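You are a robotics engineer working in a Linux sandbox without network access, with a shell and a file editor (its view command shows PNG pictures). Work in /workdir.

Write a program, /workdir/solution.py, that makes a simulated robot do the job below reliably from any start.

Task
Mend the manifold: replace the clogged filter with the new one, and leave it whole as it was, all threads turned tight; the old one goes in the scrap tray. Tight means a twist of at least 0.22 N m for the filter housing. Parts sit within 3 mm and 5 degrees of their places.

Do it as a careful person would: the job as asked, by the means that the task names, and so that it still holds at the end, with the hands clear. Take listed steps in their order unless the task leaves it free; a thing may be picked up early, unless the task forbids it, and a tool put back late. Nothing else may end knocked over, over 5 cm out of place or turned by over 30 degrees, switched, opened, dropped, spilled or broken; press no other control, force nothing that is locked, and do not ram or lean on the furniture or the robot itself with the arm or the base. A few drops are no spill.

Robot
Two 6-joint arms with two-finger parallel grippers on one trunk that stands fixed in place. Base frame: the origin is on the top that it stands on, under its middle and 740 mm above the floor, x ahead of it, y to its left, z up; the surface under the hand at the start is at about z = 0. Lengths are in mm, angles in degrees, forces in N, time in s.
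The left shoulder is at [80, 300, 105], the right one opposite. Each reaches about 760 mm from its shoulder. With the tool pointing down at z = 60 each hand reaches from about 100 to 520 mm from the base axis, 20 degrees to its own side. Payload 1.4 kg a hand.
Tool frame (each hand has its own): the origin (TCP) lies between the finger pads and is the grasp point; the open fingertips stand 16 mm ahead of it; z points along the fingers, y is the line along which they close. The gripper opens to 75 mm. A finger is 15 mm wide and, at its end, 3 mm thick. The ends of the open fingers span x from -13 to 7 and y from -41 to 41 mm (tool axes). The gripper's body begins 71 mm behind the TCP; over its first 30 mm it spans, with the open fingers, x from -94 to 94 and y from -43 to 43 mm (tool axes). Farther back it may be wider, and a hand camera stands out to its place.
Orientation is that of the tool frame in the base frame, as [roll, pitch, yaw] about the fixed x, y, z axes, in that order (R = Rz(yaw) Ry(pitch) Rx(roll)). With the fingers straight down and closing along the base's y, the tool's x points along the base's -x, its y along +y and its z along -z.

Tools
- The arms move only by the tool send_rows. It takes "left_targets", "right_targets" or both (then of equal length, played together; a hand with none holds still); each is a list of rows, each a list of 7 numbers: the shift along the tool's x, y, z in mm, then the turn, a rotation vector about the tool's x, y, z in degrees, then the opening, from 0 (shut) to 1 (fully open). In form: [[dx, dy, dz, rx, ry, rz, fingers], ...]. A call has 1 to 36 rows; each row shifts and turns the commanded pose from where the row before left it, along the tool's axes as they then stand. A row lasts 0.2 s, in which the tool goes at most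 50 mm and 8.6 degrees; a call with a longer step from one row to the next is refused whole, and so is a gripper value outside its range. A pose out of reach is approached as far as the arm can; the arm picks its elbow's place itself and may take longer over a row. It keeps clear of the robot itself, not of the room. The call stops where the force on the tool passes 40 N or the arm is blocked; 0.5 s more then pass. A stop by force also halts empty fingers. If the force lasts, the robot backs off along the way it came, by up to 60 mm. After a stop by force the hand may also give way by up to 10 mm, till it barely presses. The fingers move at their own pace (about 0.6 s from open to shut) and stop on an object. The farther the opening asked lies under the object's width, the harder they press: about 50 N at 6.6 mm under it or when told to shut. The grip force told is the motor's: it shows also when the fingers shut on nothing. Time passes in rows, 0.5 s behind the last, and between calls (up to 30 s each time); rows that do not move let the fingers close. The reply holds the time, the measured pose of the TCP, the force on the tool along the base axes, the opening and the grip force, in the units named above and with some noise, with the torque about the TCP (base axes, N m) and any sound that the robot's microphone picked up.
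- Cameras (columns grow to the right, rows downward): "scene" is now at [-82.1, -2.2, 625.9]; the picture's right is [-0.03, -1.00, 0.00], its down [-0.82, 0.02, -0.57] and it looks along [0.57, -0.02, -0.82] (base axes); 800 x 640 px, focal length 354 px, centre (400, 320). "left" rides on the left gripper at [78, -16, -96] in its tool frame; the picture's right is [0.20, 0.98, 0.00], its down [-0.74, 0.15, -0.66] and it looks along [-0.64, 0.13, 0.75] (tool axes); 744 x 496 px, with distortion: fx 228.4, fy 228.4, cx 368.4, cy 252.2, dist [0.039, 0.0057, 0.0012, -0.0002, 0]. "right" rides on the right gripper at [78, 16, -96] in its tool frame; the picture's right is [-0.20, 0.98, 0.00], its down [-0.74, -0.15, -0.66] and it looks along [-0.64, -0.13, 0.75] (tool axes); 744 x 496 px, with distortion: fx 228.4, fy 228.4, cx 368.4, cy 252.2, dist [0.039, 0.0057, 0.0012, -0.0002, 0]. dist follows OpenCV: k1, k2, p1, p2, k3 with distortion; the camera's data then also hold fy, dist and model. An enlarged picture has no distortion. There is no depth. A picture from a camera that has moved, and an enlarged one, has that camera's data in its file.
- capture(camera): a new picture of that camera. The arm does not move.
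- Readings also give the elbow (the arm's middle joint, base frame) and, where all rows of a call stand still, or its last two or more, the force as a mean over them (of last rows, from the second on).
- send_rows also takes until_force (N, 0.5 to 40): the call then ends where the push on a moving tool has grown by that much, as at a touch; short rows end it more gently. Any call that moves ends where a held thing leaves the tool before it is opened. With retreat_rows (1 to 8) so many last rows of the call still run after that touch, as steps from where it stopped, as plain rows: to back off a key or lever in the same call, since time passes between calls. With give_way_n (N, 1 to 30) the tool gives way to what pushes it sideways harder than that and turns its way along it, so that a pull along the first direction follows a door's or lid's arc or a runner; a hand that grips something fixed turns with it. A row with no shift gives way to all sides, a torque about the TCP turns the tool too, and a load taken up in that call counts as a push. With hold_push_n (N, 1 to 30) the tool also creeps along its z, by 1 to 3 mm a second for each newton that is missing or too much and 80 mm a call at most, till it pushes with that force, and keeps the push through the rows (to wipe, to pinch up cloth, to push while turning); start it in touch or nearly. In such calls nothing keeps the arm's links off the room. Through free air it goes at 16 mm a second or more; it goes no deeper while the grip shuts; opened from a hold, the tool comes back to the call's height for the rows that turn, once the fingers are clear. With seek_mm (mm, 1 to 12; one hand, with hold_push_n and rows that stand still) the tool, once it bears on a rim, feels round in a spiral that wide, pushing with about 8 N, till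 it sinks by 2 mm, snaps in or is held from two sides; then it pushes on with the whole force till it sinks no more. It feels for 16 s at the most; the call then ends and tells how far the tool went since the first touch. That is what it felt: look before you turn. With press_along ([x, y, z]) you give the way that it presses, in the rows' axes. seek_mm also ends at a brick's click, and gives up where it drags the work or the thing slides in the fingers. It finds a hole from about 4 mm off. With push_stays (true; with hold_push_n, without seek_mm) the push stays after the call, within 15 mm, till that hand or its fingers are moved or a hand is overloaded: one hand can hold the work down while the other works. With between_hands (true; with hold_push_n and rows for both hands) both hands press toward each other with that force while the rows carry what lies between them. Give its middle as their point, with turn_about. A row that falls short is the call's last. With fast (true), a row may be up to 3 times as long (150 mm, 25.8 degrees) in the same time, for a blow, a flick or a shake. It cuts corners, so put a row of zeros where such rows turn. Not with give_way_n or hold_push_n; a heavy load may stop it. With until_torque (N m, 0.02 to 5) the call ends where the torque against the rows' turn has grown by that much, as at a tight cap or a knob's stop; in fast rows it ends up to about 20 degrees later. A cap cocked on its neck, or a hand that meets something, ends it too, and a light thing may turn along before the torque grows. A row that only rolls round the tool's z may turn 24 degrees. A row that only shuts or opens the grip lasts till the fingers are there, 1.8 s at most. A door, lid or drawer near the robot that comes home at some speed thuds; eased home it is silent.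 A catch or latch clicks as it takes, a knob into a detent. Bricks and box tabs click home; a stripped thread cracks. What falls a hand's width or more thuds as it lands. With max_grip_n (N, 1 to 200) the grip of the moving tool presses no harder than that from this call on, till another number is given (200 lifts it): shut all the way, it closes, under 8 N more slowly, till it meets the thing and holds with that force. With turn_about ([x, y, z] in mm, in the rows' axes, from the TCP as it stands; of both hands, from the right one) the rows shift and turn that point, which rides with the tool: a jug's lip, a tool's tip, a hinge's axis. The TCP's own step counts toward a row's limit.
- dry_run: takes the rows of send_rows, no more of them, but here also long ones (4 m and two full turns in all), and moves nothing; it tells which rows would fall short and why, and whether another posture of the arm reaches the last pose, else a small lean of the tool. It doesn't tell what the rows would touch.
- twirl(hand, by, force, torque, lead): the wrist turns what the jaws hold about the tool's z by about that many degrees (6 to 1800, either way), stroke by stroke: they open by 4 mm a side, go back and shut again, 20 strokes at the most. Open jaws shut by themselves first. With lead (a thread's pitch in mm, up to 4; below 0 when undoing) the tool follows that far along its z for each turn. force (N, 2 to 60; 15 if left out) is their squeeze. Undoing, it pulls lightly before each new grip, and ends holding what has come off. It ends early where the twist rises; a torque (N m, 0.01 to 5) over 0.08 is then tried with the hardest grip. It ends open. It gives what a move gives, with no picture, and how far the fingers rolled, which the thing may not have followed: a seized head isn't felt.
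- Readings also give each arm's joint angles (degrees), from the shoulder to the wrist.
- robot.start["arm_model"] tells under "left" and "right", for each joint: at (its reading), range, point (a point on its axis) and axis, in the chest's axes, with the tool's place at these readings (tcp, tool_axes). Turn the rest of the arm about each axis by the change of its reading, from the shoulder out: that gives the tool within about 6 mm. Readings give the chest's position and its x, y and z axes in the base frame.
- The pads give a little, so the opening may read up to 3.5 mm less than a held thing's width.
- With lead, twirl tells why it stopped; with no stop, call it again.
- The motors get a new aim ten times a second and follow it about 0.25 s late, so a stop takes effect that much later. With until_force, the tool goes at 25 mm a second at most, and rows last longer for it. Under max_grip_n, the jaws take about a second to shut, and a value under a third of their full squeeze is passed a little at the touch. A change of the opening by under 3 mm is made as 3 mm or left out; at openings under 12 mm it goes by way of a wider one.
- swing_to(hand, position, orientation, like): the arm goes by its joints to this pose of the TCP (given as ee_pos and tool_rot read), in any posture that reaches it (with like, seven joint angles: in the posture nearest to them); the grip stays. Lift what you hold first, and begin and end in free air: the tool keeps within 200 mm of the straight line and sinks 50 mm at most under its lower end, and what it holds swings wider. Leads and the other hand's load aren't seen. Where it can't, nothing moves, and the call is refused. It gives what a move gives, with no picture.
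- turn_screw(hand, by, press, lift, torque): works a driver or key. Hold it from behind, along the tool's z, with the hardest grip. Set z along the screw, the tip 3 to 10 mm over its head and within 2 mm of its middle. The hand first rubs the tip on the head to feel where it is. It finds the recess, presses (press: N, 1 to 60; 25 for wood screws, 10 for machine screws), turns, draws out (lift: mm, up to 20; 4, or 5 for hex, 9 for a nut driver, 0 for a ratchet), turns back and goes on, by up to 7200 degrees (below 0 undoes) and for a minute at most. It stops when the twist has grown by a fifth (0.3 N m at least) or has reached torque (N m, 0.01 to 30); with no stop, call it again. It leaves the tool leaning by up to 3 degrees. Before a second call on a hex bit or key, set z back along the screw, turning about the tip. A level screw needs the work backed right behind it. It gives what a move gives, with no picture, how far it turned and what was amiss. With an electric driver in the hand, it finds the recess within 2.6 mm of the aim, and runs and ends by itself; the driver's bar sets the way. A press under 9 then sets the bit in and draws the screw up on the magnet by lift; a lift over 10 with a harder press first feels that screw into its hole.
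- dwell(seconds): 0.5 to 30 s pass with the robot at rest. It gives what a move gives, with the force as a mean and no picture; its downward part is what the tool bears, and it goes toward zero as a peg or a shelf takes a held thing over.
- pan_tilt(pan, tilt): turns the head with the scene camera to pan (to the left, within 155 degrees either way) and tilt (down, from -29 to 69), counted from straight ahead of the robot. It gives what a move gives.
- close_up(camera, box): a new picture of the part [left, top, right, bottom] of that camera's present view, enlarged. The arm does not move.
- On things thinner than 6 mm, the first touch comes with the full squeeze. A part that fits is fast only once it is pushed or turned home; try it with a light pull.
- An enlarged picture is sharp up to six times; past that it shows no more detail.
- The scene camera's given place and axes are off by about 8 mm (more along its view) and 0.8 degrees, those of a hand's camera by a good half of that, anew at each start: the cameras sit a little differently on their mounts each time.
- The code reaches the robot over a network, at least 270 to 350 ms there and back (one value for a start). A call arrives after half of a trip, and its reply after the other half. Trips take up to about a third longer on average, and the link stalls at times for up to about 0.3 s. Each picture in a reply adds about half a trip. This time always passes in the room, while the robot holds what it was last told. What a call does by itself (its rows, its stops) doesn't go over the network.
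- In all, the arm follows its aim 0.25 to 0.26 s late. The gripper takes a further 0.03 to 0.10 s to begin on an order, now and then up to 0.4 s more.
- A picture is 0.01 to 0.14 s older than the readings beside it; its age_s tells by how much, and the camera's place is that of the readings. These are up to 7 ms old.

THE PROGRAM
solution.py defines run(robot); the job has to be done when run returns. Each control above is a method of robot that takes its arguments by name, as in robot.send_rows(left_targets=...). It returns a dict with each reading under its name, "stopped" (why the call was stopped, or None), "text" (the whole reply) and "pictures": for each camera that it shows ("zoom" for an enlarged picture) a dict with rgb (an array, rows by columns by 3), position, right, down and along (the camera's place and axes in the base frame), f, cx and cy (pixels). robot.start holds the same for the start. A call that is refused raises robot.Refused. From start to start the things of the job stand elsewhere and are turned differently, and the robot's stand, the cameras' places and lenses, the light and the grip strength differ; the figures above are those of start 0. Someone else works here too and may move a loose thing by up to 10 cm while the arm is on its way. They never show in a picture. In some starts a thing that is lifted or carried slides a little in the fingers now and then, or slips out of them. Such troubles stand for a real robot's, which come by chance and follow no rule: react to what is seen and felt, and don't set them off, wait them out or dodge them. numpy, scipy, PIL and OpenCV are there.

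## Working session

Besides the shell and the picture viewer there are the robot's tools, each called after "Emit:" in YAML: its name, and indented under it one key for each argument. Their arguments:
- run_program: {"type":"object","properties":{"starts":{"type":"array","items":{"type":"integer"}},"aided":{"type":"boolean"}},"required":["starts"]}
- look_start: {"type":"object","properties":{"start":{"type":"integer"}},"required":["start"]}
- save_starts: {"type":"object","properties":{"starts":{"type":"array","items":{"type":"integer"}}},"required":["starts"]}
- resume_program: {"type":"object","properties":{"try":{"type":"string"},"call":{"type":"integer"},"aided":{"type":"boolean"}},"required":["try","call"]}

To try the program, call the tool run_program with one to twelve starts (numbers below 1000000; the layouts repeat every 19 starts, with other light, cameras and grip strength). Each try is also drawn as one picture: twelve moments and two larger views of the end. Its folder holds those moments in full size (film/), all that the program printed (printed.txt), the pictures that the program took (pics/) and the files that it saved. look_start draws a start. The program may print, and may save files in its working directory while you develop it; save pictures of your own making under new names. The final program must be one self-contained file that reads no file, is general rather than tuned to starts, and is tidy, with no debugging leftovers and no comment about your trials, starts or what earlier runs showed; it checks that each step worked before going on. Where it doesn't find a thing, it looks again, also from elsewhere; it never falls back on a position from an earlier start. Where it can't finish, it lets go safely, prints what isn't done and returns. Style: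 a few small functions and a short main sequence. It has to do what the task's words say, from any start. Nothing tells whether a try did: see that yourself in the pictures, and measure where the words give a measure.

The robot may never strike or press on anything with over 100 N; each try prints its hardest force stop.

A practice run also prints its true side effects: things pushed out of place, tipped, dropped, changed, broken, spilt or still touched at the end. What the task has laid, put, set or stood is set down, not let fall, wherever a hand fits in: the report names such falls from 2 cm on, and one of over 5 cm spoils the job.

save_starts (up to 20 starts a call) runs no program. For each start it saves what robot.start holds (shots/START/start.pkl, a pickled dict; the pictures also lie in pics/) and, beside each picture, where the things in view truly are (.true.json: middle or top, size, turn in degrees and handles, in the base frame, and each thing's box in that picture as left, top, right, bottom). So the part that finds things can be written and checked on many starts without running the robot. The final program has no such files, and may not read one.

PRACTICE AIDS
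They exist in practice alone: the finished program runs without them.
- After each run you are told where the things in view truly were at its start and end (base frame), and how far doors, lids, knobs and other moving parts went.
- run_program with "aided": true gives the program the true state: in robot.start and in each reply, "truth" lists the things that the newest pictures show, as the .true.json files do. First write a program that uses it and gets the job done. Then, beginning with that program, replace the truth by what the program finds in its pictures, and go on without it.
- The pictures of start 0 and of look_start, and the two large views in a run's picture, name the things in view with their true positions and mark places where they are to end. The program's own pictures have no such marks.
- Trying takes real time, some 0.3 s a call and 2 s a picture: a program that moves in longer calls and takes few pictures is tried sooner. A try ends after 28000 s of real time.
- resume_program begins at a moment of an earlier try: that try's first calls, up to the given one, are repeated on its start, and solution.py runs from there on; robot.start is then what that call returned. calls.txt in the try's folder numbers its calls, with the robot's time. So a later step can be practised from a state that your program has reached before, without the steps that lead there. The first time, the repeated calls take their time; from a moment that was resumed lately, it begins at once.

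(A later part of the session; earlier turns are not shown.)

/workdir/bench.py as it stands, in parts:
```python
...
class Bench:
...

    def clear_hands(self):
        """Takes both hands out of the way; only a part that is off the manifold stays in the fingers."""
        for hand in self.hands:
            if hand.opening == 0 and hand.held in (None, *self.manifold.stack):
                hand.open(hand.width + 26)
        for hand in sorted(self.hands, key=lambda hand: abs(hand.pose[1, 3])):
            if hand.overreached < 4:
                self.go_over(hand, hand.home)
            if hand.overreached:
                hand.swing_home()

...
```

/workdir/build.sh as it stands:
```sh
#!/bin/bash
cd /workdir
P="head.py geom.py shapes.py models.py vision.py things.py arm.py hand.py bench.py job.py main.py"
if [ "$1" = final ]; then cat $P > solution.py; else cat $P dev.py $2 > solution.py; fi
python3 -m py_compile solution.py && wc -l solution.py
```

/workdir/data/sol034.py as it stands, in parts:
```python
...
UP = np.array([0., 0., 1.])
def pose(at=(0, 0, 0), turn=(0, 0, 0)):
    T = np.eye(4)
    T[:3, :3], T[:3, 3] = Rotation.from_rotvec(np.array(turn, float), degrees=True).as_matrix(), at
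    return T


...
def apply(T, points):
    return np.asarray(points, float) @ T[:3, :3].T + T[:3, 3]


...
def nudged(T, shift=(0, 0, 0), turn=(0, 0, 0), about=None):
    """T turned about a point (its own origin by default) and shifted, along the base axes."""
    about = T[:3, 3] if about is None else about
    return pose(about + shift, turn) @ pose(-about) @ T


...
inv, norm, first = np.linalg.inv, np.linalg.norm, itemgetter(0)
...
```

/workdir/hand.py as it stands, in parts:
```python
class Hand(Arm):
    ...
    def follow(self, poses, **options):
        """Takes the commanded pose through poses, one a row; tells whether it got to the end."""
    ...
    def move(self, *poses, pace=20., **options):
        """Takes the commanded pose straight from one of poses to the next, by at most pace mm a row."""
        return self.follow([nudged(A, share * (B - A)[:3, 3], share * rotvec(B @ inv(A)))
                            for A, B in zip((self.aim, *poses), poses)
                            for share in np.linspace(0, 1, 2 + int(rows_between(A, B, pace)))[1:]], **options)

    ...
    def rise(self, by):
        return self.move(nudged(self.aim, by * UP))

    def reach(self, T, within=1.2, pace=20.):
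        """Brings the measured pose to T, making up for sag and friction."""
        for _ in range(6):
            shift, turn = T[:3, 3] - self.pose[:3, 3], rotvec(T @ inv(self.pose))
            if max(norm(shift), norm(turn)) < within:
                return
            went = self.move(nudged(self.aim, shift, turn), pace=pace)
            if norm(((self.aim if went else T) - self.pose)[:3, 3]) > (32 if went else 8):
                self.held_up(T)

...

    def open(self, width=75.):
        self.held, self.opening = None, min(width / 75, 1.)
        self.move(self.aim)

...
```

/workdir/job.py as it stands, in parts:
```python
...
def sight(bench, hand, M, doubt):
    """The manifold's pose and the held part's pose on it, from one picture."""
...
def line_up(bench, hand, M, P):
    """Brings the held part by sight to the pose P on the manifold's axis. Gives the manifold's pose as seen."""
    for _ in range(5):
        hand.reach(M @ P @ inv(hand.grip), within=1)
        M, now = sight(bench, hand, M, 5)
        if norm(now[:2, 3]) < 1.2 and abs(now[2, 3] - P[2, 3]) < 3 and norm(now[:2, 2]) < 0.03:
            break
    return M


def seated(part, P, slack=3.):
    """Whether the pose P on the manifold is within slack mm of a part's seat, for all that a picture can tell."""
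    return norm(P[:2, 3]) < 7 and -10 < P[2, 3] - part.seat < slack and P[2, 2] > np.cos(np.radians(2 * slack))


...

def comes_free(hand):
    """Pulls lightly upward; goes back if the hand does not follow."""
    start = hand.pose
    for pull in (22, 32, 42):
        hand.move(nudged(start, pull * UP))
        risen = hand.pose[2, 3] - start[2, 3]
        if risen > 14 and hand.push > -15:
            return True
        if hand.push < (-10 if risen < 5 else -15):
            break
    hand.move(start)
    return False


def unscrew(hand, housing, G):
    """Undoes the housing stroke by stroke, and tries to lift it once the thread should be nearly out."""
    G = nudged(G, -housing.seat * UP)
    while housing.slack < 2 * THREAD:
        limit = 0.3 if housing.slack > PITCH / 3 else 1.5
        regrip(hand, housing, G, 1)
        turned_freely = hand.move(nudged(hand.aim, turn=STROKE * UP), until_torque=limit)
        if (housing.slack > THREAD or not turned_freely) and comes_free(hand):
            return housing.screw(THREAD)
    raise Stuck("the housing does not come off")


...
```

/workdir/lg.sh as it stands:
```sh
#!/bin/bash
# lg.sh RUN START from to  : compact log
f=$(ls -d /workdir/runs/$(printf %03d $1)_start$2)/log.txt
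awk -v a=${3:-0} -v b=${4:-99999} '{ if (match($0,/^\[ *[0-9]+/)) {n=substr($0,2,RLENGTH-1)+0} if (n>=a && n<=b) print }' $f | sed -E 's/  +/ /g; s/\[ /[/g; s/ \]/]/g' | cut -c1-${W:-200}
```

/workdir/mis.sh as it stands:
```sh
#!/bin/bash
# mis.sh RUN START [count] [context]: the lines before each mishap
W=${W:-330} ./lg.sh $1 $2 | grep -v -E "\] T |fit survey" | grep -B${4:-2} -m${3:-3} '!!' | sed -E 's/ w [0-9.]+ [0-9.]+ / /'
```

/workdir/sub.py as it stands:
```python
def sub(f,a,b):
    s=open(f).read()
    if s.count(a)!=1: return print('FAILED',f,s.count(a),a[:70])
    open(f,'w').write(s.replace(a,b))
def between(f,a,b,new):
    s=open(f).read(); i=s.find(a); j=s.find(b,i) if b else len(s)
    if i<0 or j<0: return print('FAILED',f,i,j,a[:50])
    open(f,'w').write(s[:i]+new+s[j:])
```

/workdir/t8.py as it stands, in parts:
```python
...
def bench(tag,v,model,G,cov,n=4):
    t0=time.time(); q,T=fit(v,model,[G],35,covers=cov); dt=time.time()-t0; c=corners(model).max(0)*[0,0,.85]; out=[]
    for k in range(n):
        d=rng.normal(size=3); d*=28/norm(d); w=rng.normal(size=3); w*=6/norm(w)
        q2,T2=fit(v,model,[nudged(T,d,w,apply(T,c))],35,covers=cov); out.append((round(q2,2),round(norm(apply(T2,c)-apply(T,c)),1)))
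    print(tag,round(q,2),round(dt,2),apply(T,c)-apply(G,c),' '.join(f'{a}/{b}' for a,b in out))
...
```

View /workdir/runs/035_start155/film.png

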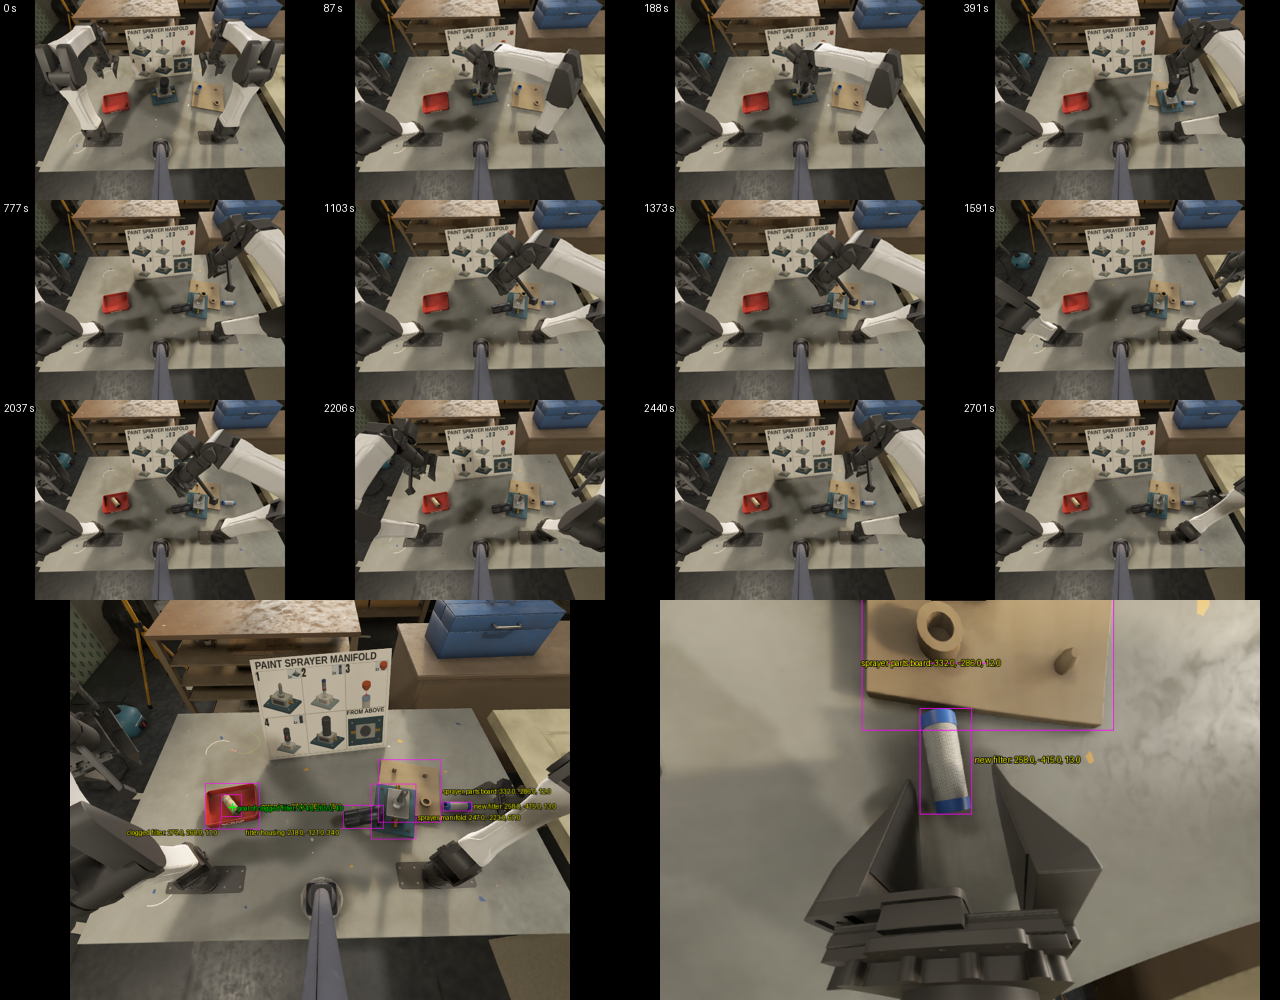

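```bash
cd /workdir && cat res.sh && cat > ed.py <<'EOF'
from sub import *
between('job.py','def comes_free(hand):','def unscrew','')
sub('job.py','and comes_free(hand):','and hand.comes_free():')
sub('hand.py','''    def open(self, width=75.):
''','''    def comes_free(self):
        """Pulls lightly upward; goes back if the hand does not follow."""
        start = self.pose
        for pull in (22, 32, 42):
            self.move(nudged(start, pull * UP))
            risen = self.pose[2, 3] - start[2, 3]
            if risen > 14 and self.push > -15:
                return True
            if self.push < (-10 if risen < 5 else -15):
                break
        self.move(start)
        return False

    def open(self, width=75.):
''')
sub('bench.py','''    def clear_hands(self):
''','''    def caught(self, hand):
        """Whether a hand is down at the manifold and cannot lift what it holds."""
        near = norm(hand.pose[:3, 3] - hand.offset - apply(self.manifold.pose, 130 * UP)) < 60
        return near and not hand.comes_free()

    def clear_hands(self):
''')
sub('bench.py','''if hand.opening == 0 and hand.held in (None, *self.manifold.stack):''','''if hand.opening == 0 and (hand.held in (None, *self.manifold.stack) or self.caught(hand)):''')
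sub('job.py','''        M, now = sight(bench, hand, M, 5)
        if seated(part, now, 4):
            return M
        hand.rise(part.stops[0] - now[2, 3])
''','''        M, now = sight(bench, hand, M, 5)
        above = nudged(hand.aim, (part.stops[0] - now[2, 3]) * UP)
        if seated(part, now, 4) or bench.caught(hand):
            return M
        hand.move(above)
''')
EOF
python3 ed.py; ./res.sh 35 155 97; ./mis.sh 35 164 2 5 | cut -c1-230
```

```text
#!/bin/bash
# res.sh RUN START CALL [extra.py]: dev build that resumes from a saved survey state
cd /workdir; f=runs/$(printf %03d $1)_start$2/state$(printf %03d $3).z
python3 -c "
import base64;print('import base64, zlib; _RESUME = _pk.loads(zlib.decompress(base64.b64decode(%r)))' % base64.b64encode(open('$f','rb').read()))" > tmp/res.py
[ -n "$4" ] && cat $4 >> tmp/res.py
./build.sh dev tmp/res.py
1355 solution.py
[211 413.6] fit take/see_held/see filter q=0.80 d=5 [440.1 -215.2 69.8] moved [0.3 0. 1.5] axis [0.1 -2.3 57.3]
[212 416.2] put_on/go_over/travel r [435.9 -217.4 213.7] e [-1. -0.1 0.4] [0. -0.3 -0.1] F [-1.7 -0.5 -3.] M [0 -5 0] 
[213 418.4] put_on/go_over/travel r [317.9 -48.8 214.8] e [4.4 1.5 -1.] [0.2 0.3 -0.5] F [2.1 1.4 0.3] M [0 -1 -4] 
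[213 418.4] DROP new filter from [317.9 -48.8 214.8]
[215 423.3] put_on/go_over/travel r [315.1 -51. 213.5] e [1.6 -0.7 -2.3] [-0.3 0.3 -0.2] F [0.3 -0.1 0.2] M [1 2 4] 
[215 423.3] !! Looking again: the new filter slipped out of the fingers.
--
[535 890.5] insert/line_up/reach l [242.4 -34.5 157.9] e [-9. 15.1 -11.4] [4. 2.8 -0.2] F [-0.9 2. -1.9] M [5 2 3] 
[536 891.5] insert/line_up/reach l [242.5 -34.6 157.9] e [-11.2 18.4 -12.2] [4.8 3. -0.1] F [-2.4 3.6 -1.1] M [7 5 -4] 
[537 892.5] insert/line_up/reach l [242.9 -34.6 157.9] e [-12.9 21.7 -13.] [5.5 3.2 -0.2] F [-1.6 1.6 0.8] M [9 7 1] 
[538 893.5] insert/line_up/reach l [243.6 -34.1 157.7] e [-13.9 25.4 -14.] [6.2 3.3 -0.1] F [-2.9 5.7 -1.5] M [5 1 2] 
[539 894.8] line_up/reach/held_up l [240. -31.5 153.5] e [-3.6 2.7 -4.2] [0.9 0.7 -0.1] F [-0.4 1.1 -2.5] M [-1 -3 -1] 
[539 894.8] !! Looking again: the left hand was held up.
```

```bash
cd /workdir && W=200 ./lg.sh 35 164 500 545 | grep -v "fit survey" | sed -E 's/ w [0-9.]+ [0-9.]+ / /' | cut -c1-190
```

```text
[500 853.1] insert/line_up/reach l [247. -38.1 240.5] e [-0.4 2.3 -11.] [2.5 1. -0.] F [0.6 -2.4 -1.] M [3 -1 -4] 
[501 854.1] insert/line_up/reach l [247.2 -37.6 242.8] e [0.5 1.6 -12.] [2.4 1.1 0.2] F [-0.3 -0.4 -3.2] M [-4 -4 5] 
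[502 855.1] insert/line_up/reach l [245.6 -37.5 245.2] e [-0.2 1. -10.5] [1.9 0.9 0.1] F [1.5 -2.4 0.2] M [-2 2 0] 
[503 856.1] insert/line_up/reach l [246. -37.3 245.] e [-0.5 0.5 -9.4] [1.6 0.9 0.2] F [0.1 -1. -1.6] M [0 -3 -2] 
[504 856.1] T filhou[253,-18,215]y-39t2
[504 856.1] fit sight/see_held/see housing q=0.70 d=5 [248.3 -40.1 227.7] moved [-0.3 0.9 -0.3] axis [0.5 4.7 57.1]
[504 856.1] fit line_up/sight/see mani q=0.67 d=5 [245.7 -43.9 145.8] moved [-0.5 1.2 0.2] axis [0.5 2.5 57.2]
[505 858.9] insert/line_up/reach l [242.9 -34. 250.1] e [-1.8 4.6 -4.4] [0.6 0.8 0.3] F [-0.5 2.2 -3.9] M [-2 -2 2] 
[506 859.9] insert/line_up/reach l [245. -38.4 243.3] e [-2.2 3.6 -5.5] [0.9 1. 0.1] F [-0.8 2.9 -3.9] M [-8 -1 -1] 
[507 860.9] insert/line_up/reach l [245.7 -38.3 244.4] e [-1.8 2.6 -5.6] [1.1 1. -0.1] F [-0.4 -0.2 -1.2] M [0 3 0] 
[508 860.9] T filhou[253,-18,216]y-39t3
[508 860.9] fit sight/see_held/see housing q=0.69 d=5 [247.9 -42. 224.8] moved [0.4 -1.6 -2.2] axis [-0.2 2.2 57.3]
[508 860.9] fit line_up/sight/see mani q=0.66 d=5 [245. -43.3 143.9] moved [-0.7 0.5 -1.9] axis [0.5 2.9 57.2]
[509 863.5] insert/line_up/reach l [244.8 -36.7 241.3] e [-0.7 1.1 -9.6] [1.9 1. -0.1] F [2. -2.1 0.4] M [-1 -2 2] 
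[510 864.5] insert/line_up/reach l [244.4 -33.8 244.8] e [-0.7 1.8 -9.5] [2.1 0.8 -0.] F [0.6 -2.9 -0.7] M [3 -1 2] 
[511 864.5] T filhou[251,-14,215]y-39t3
[511 864.5] fit sight/see_held/see housing q=0.69 d=5 [245.9 -36.2 227.1] moved [-0.5 1.6 2.1] axis [0.9 3. 57.2]
[511 864.5] fit line_up/sight/see mani q=0.67 d=5 [245.7 -41. 144.] moved [0.7 2.4 0.1] axis [0.2 3.7 57.2]
[512 867.2] put_on/insert/lower l [244.1 -33.7 240.3] e [-1.1 1.9 -10.] [2.3 0.9 0.1] F [0.6 -2.6 0.6] M [2 -3 4] 
[513 868.2] put_on/insert/lower l [244.8 -34. 237.1] e [-0.4 1.7 -9.2] [2.2 0.9 0.1] F [0.7 -2.4 -0.6] M [2 1 0] 
[514 869.2] put_on/insert/lower l [244.1 -33.4 232.5] e [-1.1 2.3 -9.9] [2.2 0.9 0.1] F [1.1 -1.9 -1.2] M [3 1 2] 
[515 870.3] put_on/insert/lower l [244.2 -33.6 229.3] e [-1.1 2.1 -9.1] [2.2 0.9 0.1] F [1.2 -2.1 -0.1] M [1 2 0] 
[516 871.3] put_on/insert/lower l [243.9 -33.7 224.3] e [-1.4 2. -10.1] [2.3 0.9 0.1] F [0.8 -1.2 0.2] M [0 1 0] 
[517 872.2] put_on/insert/lower l [244.2 -33.2 220.8] e [-1.2 2.5 -9.7] [2.2 0.9 0.1] F [1.3 -3.2 0.6] M [1 1 1] 
[518 873.2] put_on/insert/lower l [244.1 -33.3 216.9] e [-1.3 2.4 -9.6] [2.2 0.9 0.1] F [0.7 -2.2 -0.7] M [0 4 2] 
[519 874.3] put_on/insert/lower l [244.2 -33.5 212.9] e [-1.2 2.3 -9.6] [2.2 0.9 0.1] F [1.4 -2.6 0.1] M [3 0 2] 
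[520 875.3] put_on/insert/lower l [244.2 -33.4 208.6] e [-1.3 2.4 -9.9] [2.2 0.9 0.1] F [1.5 -2.3 -1.2] M [2 1 2] 
[521 876.2] put_on/insert/lower l [244.3 -33.5 205.1] e [-1.2 2.3 -9.5] [2.2 0.9 0.1] F [1.3 -1.6 -1.2] M [4 1 3] 
[522 877.2] put_on/insert/lower l [243.9 -33. 200.9] e [-1.7 2.8 -9.7] [2.2 0.9 0.1] F [0.4 -1.2 0.2] M [2 -4 6] 
[523 878.3] put_on/insert/lower l [244. -33.2 196.8] e [-1.6 2.6 -9.8] [2.3 0.9 0.1] F [0.3 -1.9 0.4] M [5 3 1] 
[524 879.3] put_on/insert/lower l [243.6 -32.8 193.5] e [-2. 3.1 -9.2] [2.2 0.9 0.1] F [-0.3 -0.6 -0.7] M [1 -4 2] 
[525 880.3] put_on/insert/lower l [244.4 -33.1 189.2] e [-1.3 2.8 -9.5] [2.2 0.9 0.2] F [0.3 -1.4 -1.2] M [4 1 3] 
[526 881.3] put_on/insert/lower l [244.4 -33.4 184.8] e [-1.3 2.5 -9.9] [2.3 0.9 0.2] F [1.1 -2. -1.2] M [2 1 6] 
[527 882.3] put_on/insert/lower l [243.9 -32.5 180.9] e [-1.9 3.4 -9.8] [2.3 0.9 0.2] F [1.4 -2.5 -0.4] M [6 2 -1] 
[528 883.4] put_on/insert/lower l [244.2 -32.6 177.2] e [-1.6 3.3 -9.6] [2.3 1. 0.1] F [1.2 -1.8 -0.3] M [2 1 3] 
[529 884.4] put_on/insert/lower l [243.9 -32.7 173.2] e [-1.9 3.2 -9.6] [2.2 0.9 0.1] F [0.8 -2.8 0.2] M [4 0 -3] 
[530 885.4] put_on/insert/lower l [243.7 -32.5 168.6] e [-2.2 3.5 -10.2] [2.3 1. 0.1] F [0.6 -1.2 -0.1] M [0 5 0] 
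[531 886.4] put_on/insert/lower l [243.7 -32. 165.5] e [-2.2 4. -9.4] [2.3 1. 0.1] F [0.8 -1.3 0.] M [3 1 -1] 
[532 887.5] put_on/insert/lower l [243.4 -32.3 161.] e [-2.6 3.7 -9.9] [2.3 1. 0.1] F [1.2 -1.1 -0.8] M [4 4 2] 
[533 888.5] insert/line_up/reach l [242.8 -33.4 158.5] e [-4.4 8.1 -10.1] [2.9 1.7 0.1] F [-0.2 -0.1 -2.5] M [3 -2 1] 
[534 889.5] insert/line_up/reach l [242.2 -34.2 158.2] e [-6.8 11.8 -10.6] [3.4 2.3 -0.1] F [1.3 0.5 0.2] M [5 3 -1] 
[535 890.5] insert/line_up/reach l [242.4 -34.5 157.9] e [-9. 15.1 -11.4] [4. 2.8 -0.2] F [-0.9 2. -1.9] M [5 2 3] 
[536 891.5] insert/line_up/reach l [242.5 -34.6 157.9] e [-11.2 18.4 -12.2] [4.8 3. -0.1] F [-2.4 3.6 -1.1] M [7 5 -4] 
[537 892.5] insert/line_up/reach l [242.9 -34.6 157.9] e [-12.9 21.7 -13.] [5.5 3.2 -0.2] F [-1.6 1.6 0.8] M [9 7 1] 
[538 893.5] insert/line_up/reach l [243.6 -34.1 157.7] e [-13.9 25.4 -14.] [6.2 3.3 -0.1] F [-2.9 5.7 -1.5] M [5 1 2] 
[539 894.8] line_up/reach/held_up l [240. -31.5 153.5] e [-3.6 2.7 -4.2] [0.9 0.7 -0.1] F [-0.4 1.1 -2.5] M [-1 -3 -1] 
[539 894.8] !! Looking again: the left hand was held up.
[539 894.8] == survey ['new', 'stopper'] unsure housing held ['housing', None]
[540 896.5] clear_hands/go_over/travel l [240.9 -30.4 247.] e [-2.7 3.7 -4.9] [0.8 0.6 -0.] F [-0.7 1.9 -3.8] M [-7 -2 -1] 
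[541 901.5] clear_hands/go_over/travel l [262.2 438. 247.7] e [1.5 -2.5 -4.3] [-0.9 0.7 -1.1] F [2.3 0.2 0.6] M [-3 -2 -4] 
[542 902.7] clear_hands/go_over/travel l [259.6 437.5 215.4] e [-1.1 -3. -4.6] [-1.3 1.3 -0.9] F [1.3 0.5 0.] M [-3 1 -1] 
[543 902.7] T newfil[244,-8,101]y130t0 filhou[258,424,187]y57t7 filsto[244,-8,138]y-76t0
[545 902.7] plan housing 1.7s ('left', False, False)
```

Emit:
resume_program:
  try: "035_start155"
  call: 97
  aided: true

```text
start 155: the program ran to its end; ended at 953 s after 448 calls; force stops 0; side effects: none; picture: runs/036_start155/film.png
truly, at the start (base frame, mm): sprayer manifold middle [326.0, -27.0, 61.0], turned -81.0 degrees; new filter middle [336.0, -238.0, 44.0], turned 118.0 degrees; filter housing middle [326.0, -27.0, 104.0], turned -81.0 degrees; scrap tray inside top [274.0, 265.0, 4.0], turned -79.0 degrees; sprayer parts board middle [318.0, -305.0, 12.0], turned -103.0 degrees; scrap tray middle [274.0, 265.0, 15.0], turned -79.0 degrees; sprayer leaflet middle [581.0, -23.0, 133.0], turned -83.0 degrees
truly, at the end (base frame, mm): sprayer manifold middle [326.0, -27.0, 61.0], turned -81.0 degrees; filter housing middle [326.0, -27.0, 104.0], turned -119.0 degrees; clogged filter middle [268.0, 254.0, 17.0], turned -2.0 degrees; scrap tray inside top [274.0, 265.0, 4.0], turned -79.0 degrees; sprayer parts board middle [318.0, -305.0, 12.0], turned -103.0 degrees; scrap tray middle [274.0, 265.0, 15.0], turned -79.0 degrees
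truly, parts that move: laser level switch turns from -10 (shut) to 10 (open) degrees: -10 at the start, -10 to -10 on the way, -10 at the end
The manifold is mended.
```

```bash
cd /workdir && W=170 ./lg.sh 36 155 97 125 | grep -v -E "fit survey|\] T " | sed -E 's/ w [0-9.]+ [0-9.]+ / /' | cut -c1-150 | head -28; cat > ed.py <<'EOF'
from sub import *
sub('job.py','''    for _ in range(5):
        hand.reach(M @ P @ inv(hand.grip), within=1)
        M, now = sight(bench, hand, M, 5)
        if norm(now[:2, 3]) < 1.2 and abs(now[2, 3] - P[2, 3]) < 3 and norm(now[:2, 2]) < 0.03:
            break
''','''    for _ in range(6):
        M, now = sight(bench, hand, M, 5)
        if norm(now[:2, 3]) < 1.2 and abs(now[2, 3] - P[2, 3]) < 3 and norm(now[:2, 2]) < 0.03:
            break
        hand.reach(M @ P @ inv(hand.grip), within=1)
''')
EOF
python3 ed.py; ./build.sh dev
```

```text
[97 0.0] == survey ['old', 'stopper'] unsure housing held [None, 'housing']
[98 225.0] clear_hands/caught/comes_free r [330.1 -33.7 157.2] e [-0.6 0. -21.1] [-1.4 1.4 -0.1] F [0. -2.3 -9.8] M [46 12 5] 
[99 226.0] clear_hands/caught/comes_free r [330.1 -33.9 158.] e [-0.4 -0.2 -30.3] [-2.6 2.8 -0.2] F [0.1 -0.8 -12.3] M [36 8 2] 
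[100 227.3] clear_hands/caught/comes_free r [329.8 -33.6 156.7] e [-0.8 0.1 0.5] [-0.5 0.4 -0.1] F [1.2 1.9 2.9] M [-24 -1 3] 
[101 228.6] survey/clear_hands/open r [329.7 -33.8 155.7] e [-0.9 -0.1 -0.5] [-0.5 0.4 -0.1] F [1.6 1.7 1.4] M [-5 4 -2] 
[102 230.0] clear_hands/go_over/travel r [330.6 -34.8 208.4] e [-0. -1.1 0.1] [0.2 -0.2 -0.1] F [-2.2 -2.2 -1.4] M [2 -1 -1] 
[103 234.3] clear_hands/go_over/travel r [261.7 -438.8 219.7] e [1.1 1.8 -0.3] [0.2 0.2 -0.4] F [0.1 -0.5 1.7] M [-1 1 -5] 
[109 234.3] plan housing 3.7s ('left', '[330.3 -25.3 128.] z[18.4 -21.9 -49.6] x[-31.9 38. -28.6] m36', '[203.5 -90.4 71.] z[8.9 -27.2 -49.6] x[-15.3 
[110 281.7] close_in/go_over/travel l [330.5 -21.1 213.6] e [0.2 4.2 0.3] [0. 0.3 0.1] F [-1.3 2.7 -3.3] M [0 -1 3] 
[111 282.7] close_in/go_over/travel l [330.7 -23.5 213.7] e [0.4 1.8 4.7] [-0.3 -0.1 -0.] F [1.6 -2.5 3.3] M [4 4 -5] 
[112 283.7] take/close_in/open l [330.6 -23.6 213.4] e [0.3 1.7 4.4] [-0.3 0. -0.] F [0.4 -0.6 1.7] M [4 3 -1] 
[113 283.7] fit take/close_in/see mani q=0.80 d=35 [328.8 -23.3 129.3] moved [-2.6 3.3 0.3] axis [2.1 -0.6 57.3]
[114 287.5] take/close_in/reach l [327.6 -22.7 177.] e [0.3 0. -1.5] [0.5 0.3 0.4] F [2.1 -3. 1.7] M [3 2 4] 
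[115 288.6] take/close_in/reach l [327.4 -22.9 179.8] e [-0. -0.9 -5.] [0.7 0.7 0.4] F [-0.5 -1.1 -0.5] M [6 -3 6] 
[116 288.6] fit take/close_in/see mani q=0.74 d=12 [331. -23.5 129.5] moved [2.2 -0.3 0.3] axis [2. -0.5 57.3]
[117 291.0] take/close_in/reach l [330.4 -20.6 130.] e [0.7 -0.1 -3.1] [0.6 0.3 0.1] F [1.5 -2. 0.8] M [3 0 0] 
[118 291.0] fit take/close_in/see mani q=0.74 d=6 [331.6 -24.4 130.] moved [0.6 -0.9 0.5] axis [1.8 -0.1 57.3]
[119 292.9] take/close_in/reach l [330. -21.2 130.3] e [0.1 0.8 -1.2] [0.6 0.3 -0.1] F [0.4 -1.6 0.7] M [2 1 0] 
[120 294.0] take/close_in/reach l [329.9 -21.7 130.2] e [-0.4 2.2 -0.] [0.6 0.3 -0.3] F [-1.2 -0.3 0.] M [2 3 -3] 
[121 295.1] take/close_in/reach l [331.3 -23.7 130.] e [0.4 1.6 0.9] [0.2 -0.1 -0.3] F [2.5 -2.2 2.2] M [5 2 -2] 
[122 296.1] take/close_in/reach l [330.4 -23.1 129.] e [0.3 1.6 0.8] [-0.1 -0.2 -0.2] F [-0.2 0. -0.2] M [2 -3 1] 
[123 297.1] unscrew/regrip/open l [330.2 -23.2 128.9] e [0.1 1.5 0.7] [-0.1 -0.2 -0.2] F [-0.2 -0.6 1.4] M [-1 3 0] 
[124 299.4] take/unscrew/regrip l [329.1 -22.5 131.] e [-1.3 0.6 2.] [0.2 -0.6 0.1] F [-0.9 0.6 -1.8] M [-2 -6 5] 
[125 301.2] unscrew/regrip/shut_on l [328.9 -22.3 131.1] e [-1.5 0.8 2.1] [0.1 -0.1 -0.] F [-2. 0.8 0.3] M [-10 -25 1] 
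1354 solution.py
```

Emit:
run_program:
  starts: [167,168,169,170,171,172,173,174,175,176,177,179]
  aided: true

```text
start 167: the program ran to its end; ended at 927 s after 504 calls; force stops 0; side effects: none; picture: runs/037_start167/film.png
truly, at the start (base frame, mm): sprayer manifold middle [194.0, -83.0, 61.0], turned -90.0 degrees; new filter middle [312.0, -328.0, 44.0], turned 16.0 degrees; filter housing middle [194.0, -83.0, 104.0], turned -90.0 degrees; scrap tray inside top [335.0, 209.0, 4.0], turned -100.0 degrees; scrap tray middle [335.0, 209.0, 15.0], turned -100.0 degrees; sprayer parts board middle [255.0, -315.0, 12.0], turned -104.0 degrees; sprayer leaflet middle [551.0, -98.0, 133.0], turned -91.0 degrees
truly, at the end (base frame, mm): sprayer manifold middle [194.0, -83.0, 61.0], turned -90.0 degrees; filter housing middle [194.0, -83.0, 104.0], turned -138.0 degrees; clogged filter middle [332.0, 200.0, 17.0], turned -2.0 degrees; scrap tray inside top [335.0, 209.0, 4.0], turned -100.0 degrees; sprayer parts board middle [255.0, -315.0, 12.0], turned -104.0 degrees; scrap tray middle [335.0, 209.0, 15.0], turned -100.0 degrees
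The manifold is mended.

start 168: the program ran to its end; ended at 1011 s after 573 calls; force stops 0; side effects: none; picture: runs/037_start168/film.png
truly, at the start (base frame, mm): sprayer manifold middle [273.0, 22.0, 61.0], turned -73.0 degrees; new filter middle [372.0, -220.0, 13.0], turned -82.0 degrees; filter housing middle [273.0, 22.0, 104.0], turned -73.0 degrees; scrap tray inside top [244.0, 232.0, 4.0], turned -110.0 degrees; sprayer parts board middle [241.0, -273.0, 12.0], turned -84.0 degrees; scrap tray middle [244.0, 232.0, 15.0], turned -110.0 degrees; sprayer leaflet middle [523.0, 125.0, 133.0], turned -83.0 degrees
truly, at the end (base frame, mm): sprayer manifold middle [273.0, 22.0, 61.0], turned -73.0 degrees; filter housing middle [273.0, 22.0, 104.0], turned -90.0 degrees; clogged filter middle [246.0, 240.0, 17.0], turned 150.0 degrees; scrap tray inside top [244.0, 232.0, 4.0], turned -110.0 degrees; sprayer parts board middle [238.0, -274.0, 12.0], turned -84.0 degrees; scrap tray middle [244.0, 232.0, 15.0], turned -110.0 degrees; laser level switch middle [320.0, -820.0, 147.0], turned to -10.0 degrees (shut -10.0, open 10.0); laser level middle [320.0, -820.0, 95.0], turned 90.0 degrees; sprayer leaflet middle [523.0, 125.0, 133.0], turned -83.0 degrees
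truly, parts that move: pendulum lock turns from -10 (shut) to 10 (open) degrees: -10 at the start, -10 to -10 on the way, -10 at the end; laser level switch turns from -10 (shut) to 10 (open) degrees: -10 at the start, -10 to -10 on the way, -10 at the end
Looking again: the right hand was held up.
The manifold is mended.

start 169: the program ran to its end; ended at 897 s after 498 calls; force stops 0; side effects: none; picture: runs/037_start169/film.png
truly, at the start (base frame, mm): sprayer manifold middle [277.0, -17.0, 61.0], turned -101.0 degrees; new filter middle [346.0, -197.0, 44.0], turned 78.0 degrees; filter housing middle [277.0, -17.0, 104.0], turned -101.0 degrees; scrap tray inside top [221.0, 211.0, 4.0], turned -114.0 degrees; sprayer parts board middle [250.0, -243.0, 12.0], turned -88.0 degrees; sprayer leaflet middle [505.0, 123.0, 133.0], turned -83.0 degrees; scrap tray middle [221.0, 211.0, 15.0], turned -114.0 degrees
truly, at the end (base frame, mm): sprayer manifold middle [277.0, -17.0, 61.0], turned -101.0 degrees; filter housing middle [277.0, -17.0, 104.0], turned -81.0 degrees; clogged filter middle [220.0, 223.0, 17.0], turned 150.0 degrees; scrap tray inside top [218.0, 213.0, 4.0], turned -115.0 degrees; sprayer parts board middle [250.0, -243.0, 12.0], turned -88.0 degrees; scrap tray middle [218.0, 213.0, 15.0], turned -115.0 degrees; laser level switch middle [320.0, -820.0, 147.0], turned to -10.0 degrees (shut -10.0, open 10.0); laser level middle [320.0, -820.0, 95.0], turned 90.0 degrees; sprayer leaflet middle [505.0, 123.0, 133.0], turned -83.0 degrees
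truly, parts that move: pendulum lock turns from -10 (shut) to 10 (open) degrees: -10 at the start, -10 to -10 on the way, -10 at the end; laser level switch turns from -10 (shut) to 10 (open) degrees: -10 at the start, -10 to -10 on the way, -10 at the end
The manifold is mended.

start 170: the program ran to its end; ended at 957 s after 506 calls; force stops 0; side effects: none; picture: runs/037_start170/film.png
truly, at the start (base frame, mm): sprayer manifold middle [211.0, 31.0, 61.0], turned -76.0 degrees; new filter middle [250.0, -218.0, 44.0], turned -72.0 degrees; filter housing middle [211.0, 31.0, 104.0], turned -76.0 degrees; scrap tray inside top [263.0, 310.0, 4.0], turned -101.0 degrees; sprayer parts board middle [284.0, -277.0, 12.0], turned -101.0 degrees; scrap tray middle [263.0, 310.0, 15.0], turned -101.0 degrees; sprayer leaflet middle [522.0, 80.0, 133.0], turned -97.0 degrees
truly, at the end (base frame, mm): sprayer manifold middle [211.0, 31.0, 61.0], turned -76.0 degrees; filter housing middle [211.0, 31.0, 104.0], turned -33.0 degrees; clogged filter middle [260.0, 306.0, 17.0], turned 17.0 degrees; scrap tray inside top [263.0, 310.0, 4.0], turned -101.0 degrees; scrap tray middle [263.0, 310.0, 15.0], turned -101.0 degrees; sprayer parts board middle [284.0, -277.0, 12.0], turned -101.0 degrees; laser level switch middle [320.0, -820.0, 147.0], turned to -10.0 degrees (shut -10.0, open 10.0); laser level middle [320.0, -820.0, 95.0], turned 90.0 degrees
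truly, parts that move: laser level switch turns from -10 (shut) to 10 (open) degrees: -10 at the start, -10 to -10 on the way, -10 at the end
Looking again: the stopper is not where it was.
The manifold is mended.

start 171: the program ran to its end; ended at 924 s after 540 calls; force stops 0; side effects: none; picture: runs/037_start171/film.png
truly, at the start (base frame, mm): sprayer manifold middle [260.0, -93.0, 61.0], turned -114.0 degrees; new filter middle [286.0, -231.0, 44.0], turned -134.0 degrees; filter housing middle [260.0, -93.0, 104.0], turned -114.0 degrees; scrap tray inside top [282.0, 189.0, 4.0], turned -62.0 degrees; sprayer leaflet middle [503.0, -183.0, 133.0], turned -88.0 degrees; sprayer parts board middle [262.0, -326.0, 12.0], turned -80.0 degrees; scrap tray middle [282.0, 189.0, 15.0], turned -62.0 degrees
truly, at the end (base frame, mm): sprayer manifold middle [260.0, -93.0, 61.0], turned -114.0 degrees; filter housing middle [260.0, -93.0, 104.0], turned -71.0 degrees; clogged filter middle [285.0, 182.0, 17.0], turned -2.0 degrees; scrap tray inside top [282.0, 189.0, 4.0], turned -62.0 degrees; sprayer parts board middle [262.0, -326.0, 12.0], turned -80.0 degrees; scrap tray middle [282.0, 189.0, 15.0], turned -62.0 degrees; sprayer leaflet middle [503.0, -183.0, 133.0], turned -88.0 degrees
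The manifold is mended.

start 172: the program ran to its end; ended at 874 s after 505 calls; force stops 0; side effects: none; picture: runs/037_start172/film.png
truly, at the start (base frame, mm): sprayer manifold middle [285.0, 37.0, 61.0], turned -78.0 degrees; new filter middle [287.0, -186.0, 44.0], turned 151.0 degrees; filter housing middle [285.0, 37.0, 104.0], turned -78.0 degrees; scrap tray inside top [259.0, 319.0, 4.0], turned -61.0 degrees; sprayer parts board middle [273.0, -275.0, 12.0], turned -79.0 degrees; scrap tray middle [259.0, 319.0, 15.0], turned -61.0 degrees; sprayer leaflet middle [526.0, -34.0, 133.0], turned -89.0 degrees
truly, at the end (base frame, mm): sprayer manifold middle [285.0, 37.0, 61.0], turned -78.0 degrees; filter housing middle [285.0, 37.0, 104.0], turned -90.0 degrees; clogged filter middle [256.0, 313.0, 17.0], turned 15.0 degrees; scrap tray inside top [259.0, 319.0, 4.0], turned -61.0 degrees; scrap tray middle [259.0, 319.0, 15.0], turned -61.0 degrees; sprayer parts board middle [273.0, -275.0, 12.0], turned -79.0 degrees; laser level switch middle [320.0, -820.0, 147.0], turned to -10.0 degrees (shut -10.0, open 10.0); laser level middle [320.0, -820.0, 95.0], turned 90.0 degrees
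truly, parts that move: pendulum lock turns from -10 (shut) to 10 (open) degrees: -10 at the start, -10 to -10 on the way, -10 at the end; laser level switch turns from -10 (shut) to 10 (open) degrees: -10 at the start, -10 to -10 on the way, -10 at the end
The manifold is mended.

start 173: the program ran to its end; ended at 931 s after 495 calls; force stops 0; side effects: none; picture: runs/037_start173/film.png
truly, at the start (base frame, mm): sprayer manifold middle [337.0, 93.0, 61.0], turned -149.0 degrees; new filter middle [290.0, -265.0, 44.0], turned -154.0 degrees; filter housing middle [337.0, 93.0, 104.0], turned -149.0 degrees; scrap tray inside top [310.0, 329.0, 4.0], turned -66.0 degrees; scrap tray middle [310.0, 329.0, 15.0], turned -66.0 degrees; sprayer parts board middle [272.0, -213.0, 12.0], turned -105.0 degrees; sprayer leaflet middle [573.0, 110.0, 133.0], turned -96.0 degrees
truly, at the end (base frame, mm): sprayer manifold middle [337.0, 93.0, 61.0], turned -150.0 degrees; filter housing middle [337.0, 93.0, 104.0], turned -122.0 degrees; clogged filter middle [322.0, 343.0, 17.0], turned 165.0 degrees; scrap tray inside top [310.0, 329.0, 4.0], turned -66.0 degrees; scrap tray middle [310.0, 329.0, 15.0], turned -66.0 degrees; sprayer parts board middle [272.0, -213.0, 12.0], turned -105.0 degrees; laser level switch middle [370.0, -770.0, 147.0], turned to -10.0 degrees (shut -10.0, open 10.0); laser level middle [370.0, -770.0, 95.0], turned 90.0 degrees
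truly, parts that move: pendulum lock turns from -10 (shut) to 10 (open) degrees: -10 at the start, -10 to -10 on the way, -10 at the end; laser level switch turns from -10 (shut) to 10 (open) degrees: -10 at the start, -10 to -10 on the way, -10 at the end
The manifold is mended.

start 174: the program ran to its end; ended at 2238 s after 620 calls; force stops 0; side effects: none; picture: runs/037_start174/film.png
truly, at the start (base frame, mm): sprayer manifold middle [326.0, -27.0, 61.0], turned -81.0 degrees; new filter middle [336.0, -238.0, 44.0], turned 118.0 degrees; filter housing middle [326.0, -27.0, 104.0], turned -81.0 degrees; scrap tray inside top [274.0, 265.0, 4.0], turned -79.0 degrees; sprayer parts board middle [318.0, -305.0, 12.0], turned -103.0 degrees; scrap tray middle [274.0, 265.0, 15.0], turned -79.0 degrees; sprayer leaflet middle [581.0, -23.0, 133.0], turned -83.0 degrees
truly, at the end (base frame, mm): sprayer manifold middle [326.0, -27.0, 61.0], turned -81.0 degrees; new filter middle [326.0, -26.0, 101.0], turned 156.0 degrees; filter stopper middle [326.0, -26.0, 138.0], turned -102.0 degrees; filter housing middle [326.0, -27.0, 104.0], turned -103.0 degrees; clogged filter middle [274.0, 277.0, 17.0], turned 163.0 degrees; scrap tray inside top [274.0, 265.0, 4.0], turned -79.0 degrees; sprayer parts board middle [318.0, -305.0, 12.0], turned -103.0 degrees; scrap tray middle [274.0, 265.0, 15.0], turned -79.0 degrees; laser level switch middle [370.0, -870.0, 147.0], turned to -10.0 degrees (shut -10.0, open 10.0)
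truly, parts that move: laser level switch turns from -10 (shut) to 10 (open) degrees: -10 at the start, -10 to -10 on the way, -10 at the end
Looking again: the housing is not where it was.
The manifold is mended.

start 175: the program ran to its end; ended at 922 s after 514 calls; force stops 0; side effects: none; picture: runs/037_start175/film.png
truly, at the start (base frame, mm): sprayer manifold middle [270.0, 34.0, 61.0], turned -94.0 degrees; new filter middle [234.0, -292.0, 44.0], turned 39.0 degrees; filter housing middle [270.0, 34.0, 104.0], turned -94.0 degrees; scrap tray inside top [254.0, 243.0, 4.0], turned -102.0 degrees; sprayer parts board middle [267.0, -320.0, 12.0], turned -74.0 degrees; scrap tray middle [254.0, 243.0, 15.0], turned -102.0 degrees; sprayer leaflet middle [477.0, 36.0, 133.0], turned -91.0 degrees
truly, at the end (base frame, mm): sprayer manifold middle [270.0, 34.0, 61.0], turned -94.0 degrees; filter housing middle [270.0, 34.0, 104.0], turned -93.0 degrees; clogged filter middle [248.0, 229.0, 17.0], turned -7.0 degrees; scrap tray inside top [254.0, 243.0, 4.0], turned -102.0 degrees; sprayer parts board middle [267.0, -320.0, 12.0], turned -74.0 degrees; scrap tray middle [254.0, 243.0, 15.0], turned -102.0 degrees; laser level switch middle [270.0, -870.0, 147.0], turned to -10.0 degrees (shut -10.0, open 10.0); laser level middle [270.0, -870.0, 95.0], turned 90.0 degrees
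truly, parts that move: laser level switch turns from -10 (shut) to 10 (open) degrees: -10 at the start, -10 to -10 on the way, -10 at the end; pendulum lock turns from -10 (shut) to 10 (open) degrees: -10 at the start, -10 to -10 on the way, -10 at the end
The manifold is mended.

start 176: the program ran to its end; ended at 920 s after 491 calls; force stops 0; side effects: none; picture: runs/037_start176/film.png
truly, at the start (base frame, mm): sprayer manifold middle [154.0, -64.0, 61.0], turned -65.0 degrees; new filter middle [293.0, -298.0, 44.0], turned 149.0 degrees; filter housing middle [154.0, -64.0, 104.0], turned -65.0 degrees; scrap tray inside top [260.0, 144.0, 4.0], turned -82.0 degrees; sprayer parts board middle [295.0, -353.0, 12.0], turned -97.0 degrees; scrap tray middle [260.0, 144.0, 15.0], turned -82.0 degrees; sprayer leaflet middle [494.0, 22.0, 133.0], turned -87.0 degrees
truly, at the end (base frame, mm): sprayer manifold middle [154.0, -64.0, 61.0], turned -65.0 degrees; filter housing middle [154.0, -64.0, 104.0], turned -26.0 degrees; clogged filter middle [268.0, 151.0, 17.0], turned -52.0 degrees; scrap tray inside top [260.0, 144.0, 4.0], turned -82.0 degrees; sprayer parts board middle [295.0, -353.0, 12.0], turned -97.0 degrees; scrap tray middle [260.0, 144.0, 15.0], turned -82.0 degrees
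The manifold is mended.

start 177: the program ran to its end; ended at 889 s after 500 calls; force stops 0; side effects: none; picture: runs/037_start177/film.png
truly, at the start (base frame, mm): sprayer manifold middle [315.0, 9.0, 61.0], turned -133.0 degrees; new filter middle [296.0, -256.0, 44.0], turned 159.0 degrees; filter housing middle [315.0, 9.0, 104.0], turned -133.0 degrees; scrap tray inside top [378.0, 243.0, 4.0], turned -95.0 degrees; scrap tray middle [378.0, 243.0, 15.0], turned -95.0 degrees; sprayer parts board middle [308.0, -266.0, 12.0], turned -126.0 degrees; sprayer leaflet middle [587.0, -104.0, 133.0], turned -92.0 degrees
truly, at the end (base frame, mm): sprayer manifold middle [315.0, 9.0, 61.0], turned -133.0 degrees; filter housing middle [315.0, 9.0, 104.0], turned -162.0 degrees; clogged filter middle [383.0, 258.0, 17.0], turned 165.0 degrees; scrap tray inside top [378.0, 243.0, 4.0], turned -95.0 degrees; sprayer parts board middle [308.0, -266.0, 12.0], turned -126.0 degrees; scrap tray middle [378.0, 243.0, 15.0], turned -95.0 degrees
The manifold is mended.

start 179: the program ran to its end; ended at 1077 s after 609 calls; force stops 0; side effects: none; picture: runs/037_start179/film.png
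truly, at the start (base frame, mm): sprayer manifold middle [188.0, -11.0, 61.0], turned -114.0 degrees; new filter middle [425.0, -247.0, 13.0], turned -94.0 degrees; filter housing middle [188.0, -11.0, 104.0], turned -114.0 degrees; scrap tray inside top [374.0, 225.0, 4.0], turned -68.0 degrees; scrap tray middle [374.0, 225.0, 15.0], turned -68.0 degrees; sprayer parts board middle [279.0, -285.0, 12.0], turned -93.0 degrees; sprayer leaflet middle [587.0, 4.0, 133.0], turned -93.0 degrees
truly, at the end (base frame, mm): sprayer manifold middle [188.0, -11.0, 61.0], turned -114.0 degrees; filter housing middle [188.0, -11.0, 104.0], turned -111.0 degrees; clogged filter middle [372.0, 220.0, 17.0], turned -2.0 degrees; scrap tray inside top [374.0, 225.0, 4.0], turned -69.0 degrees; sprayer parts board middle [278.0, -283.0, 12.0], turned -93.0 degrees; scrap tray middle [374.0, 225.0, 15.0], turned -69.0 degrees
Looking again: the right hand was held up.
The manifold is mended.
```

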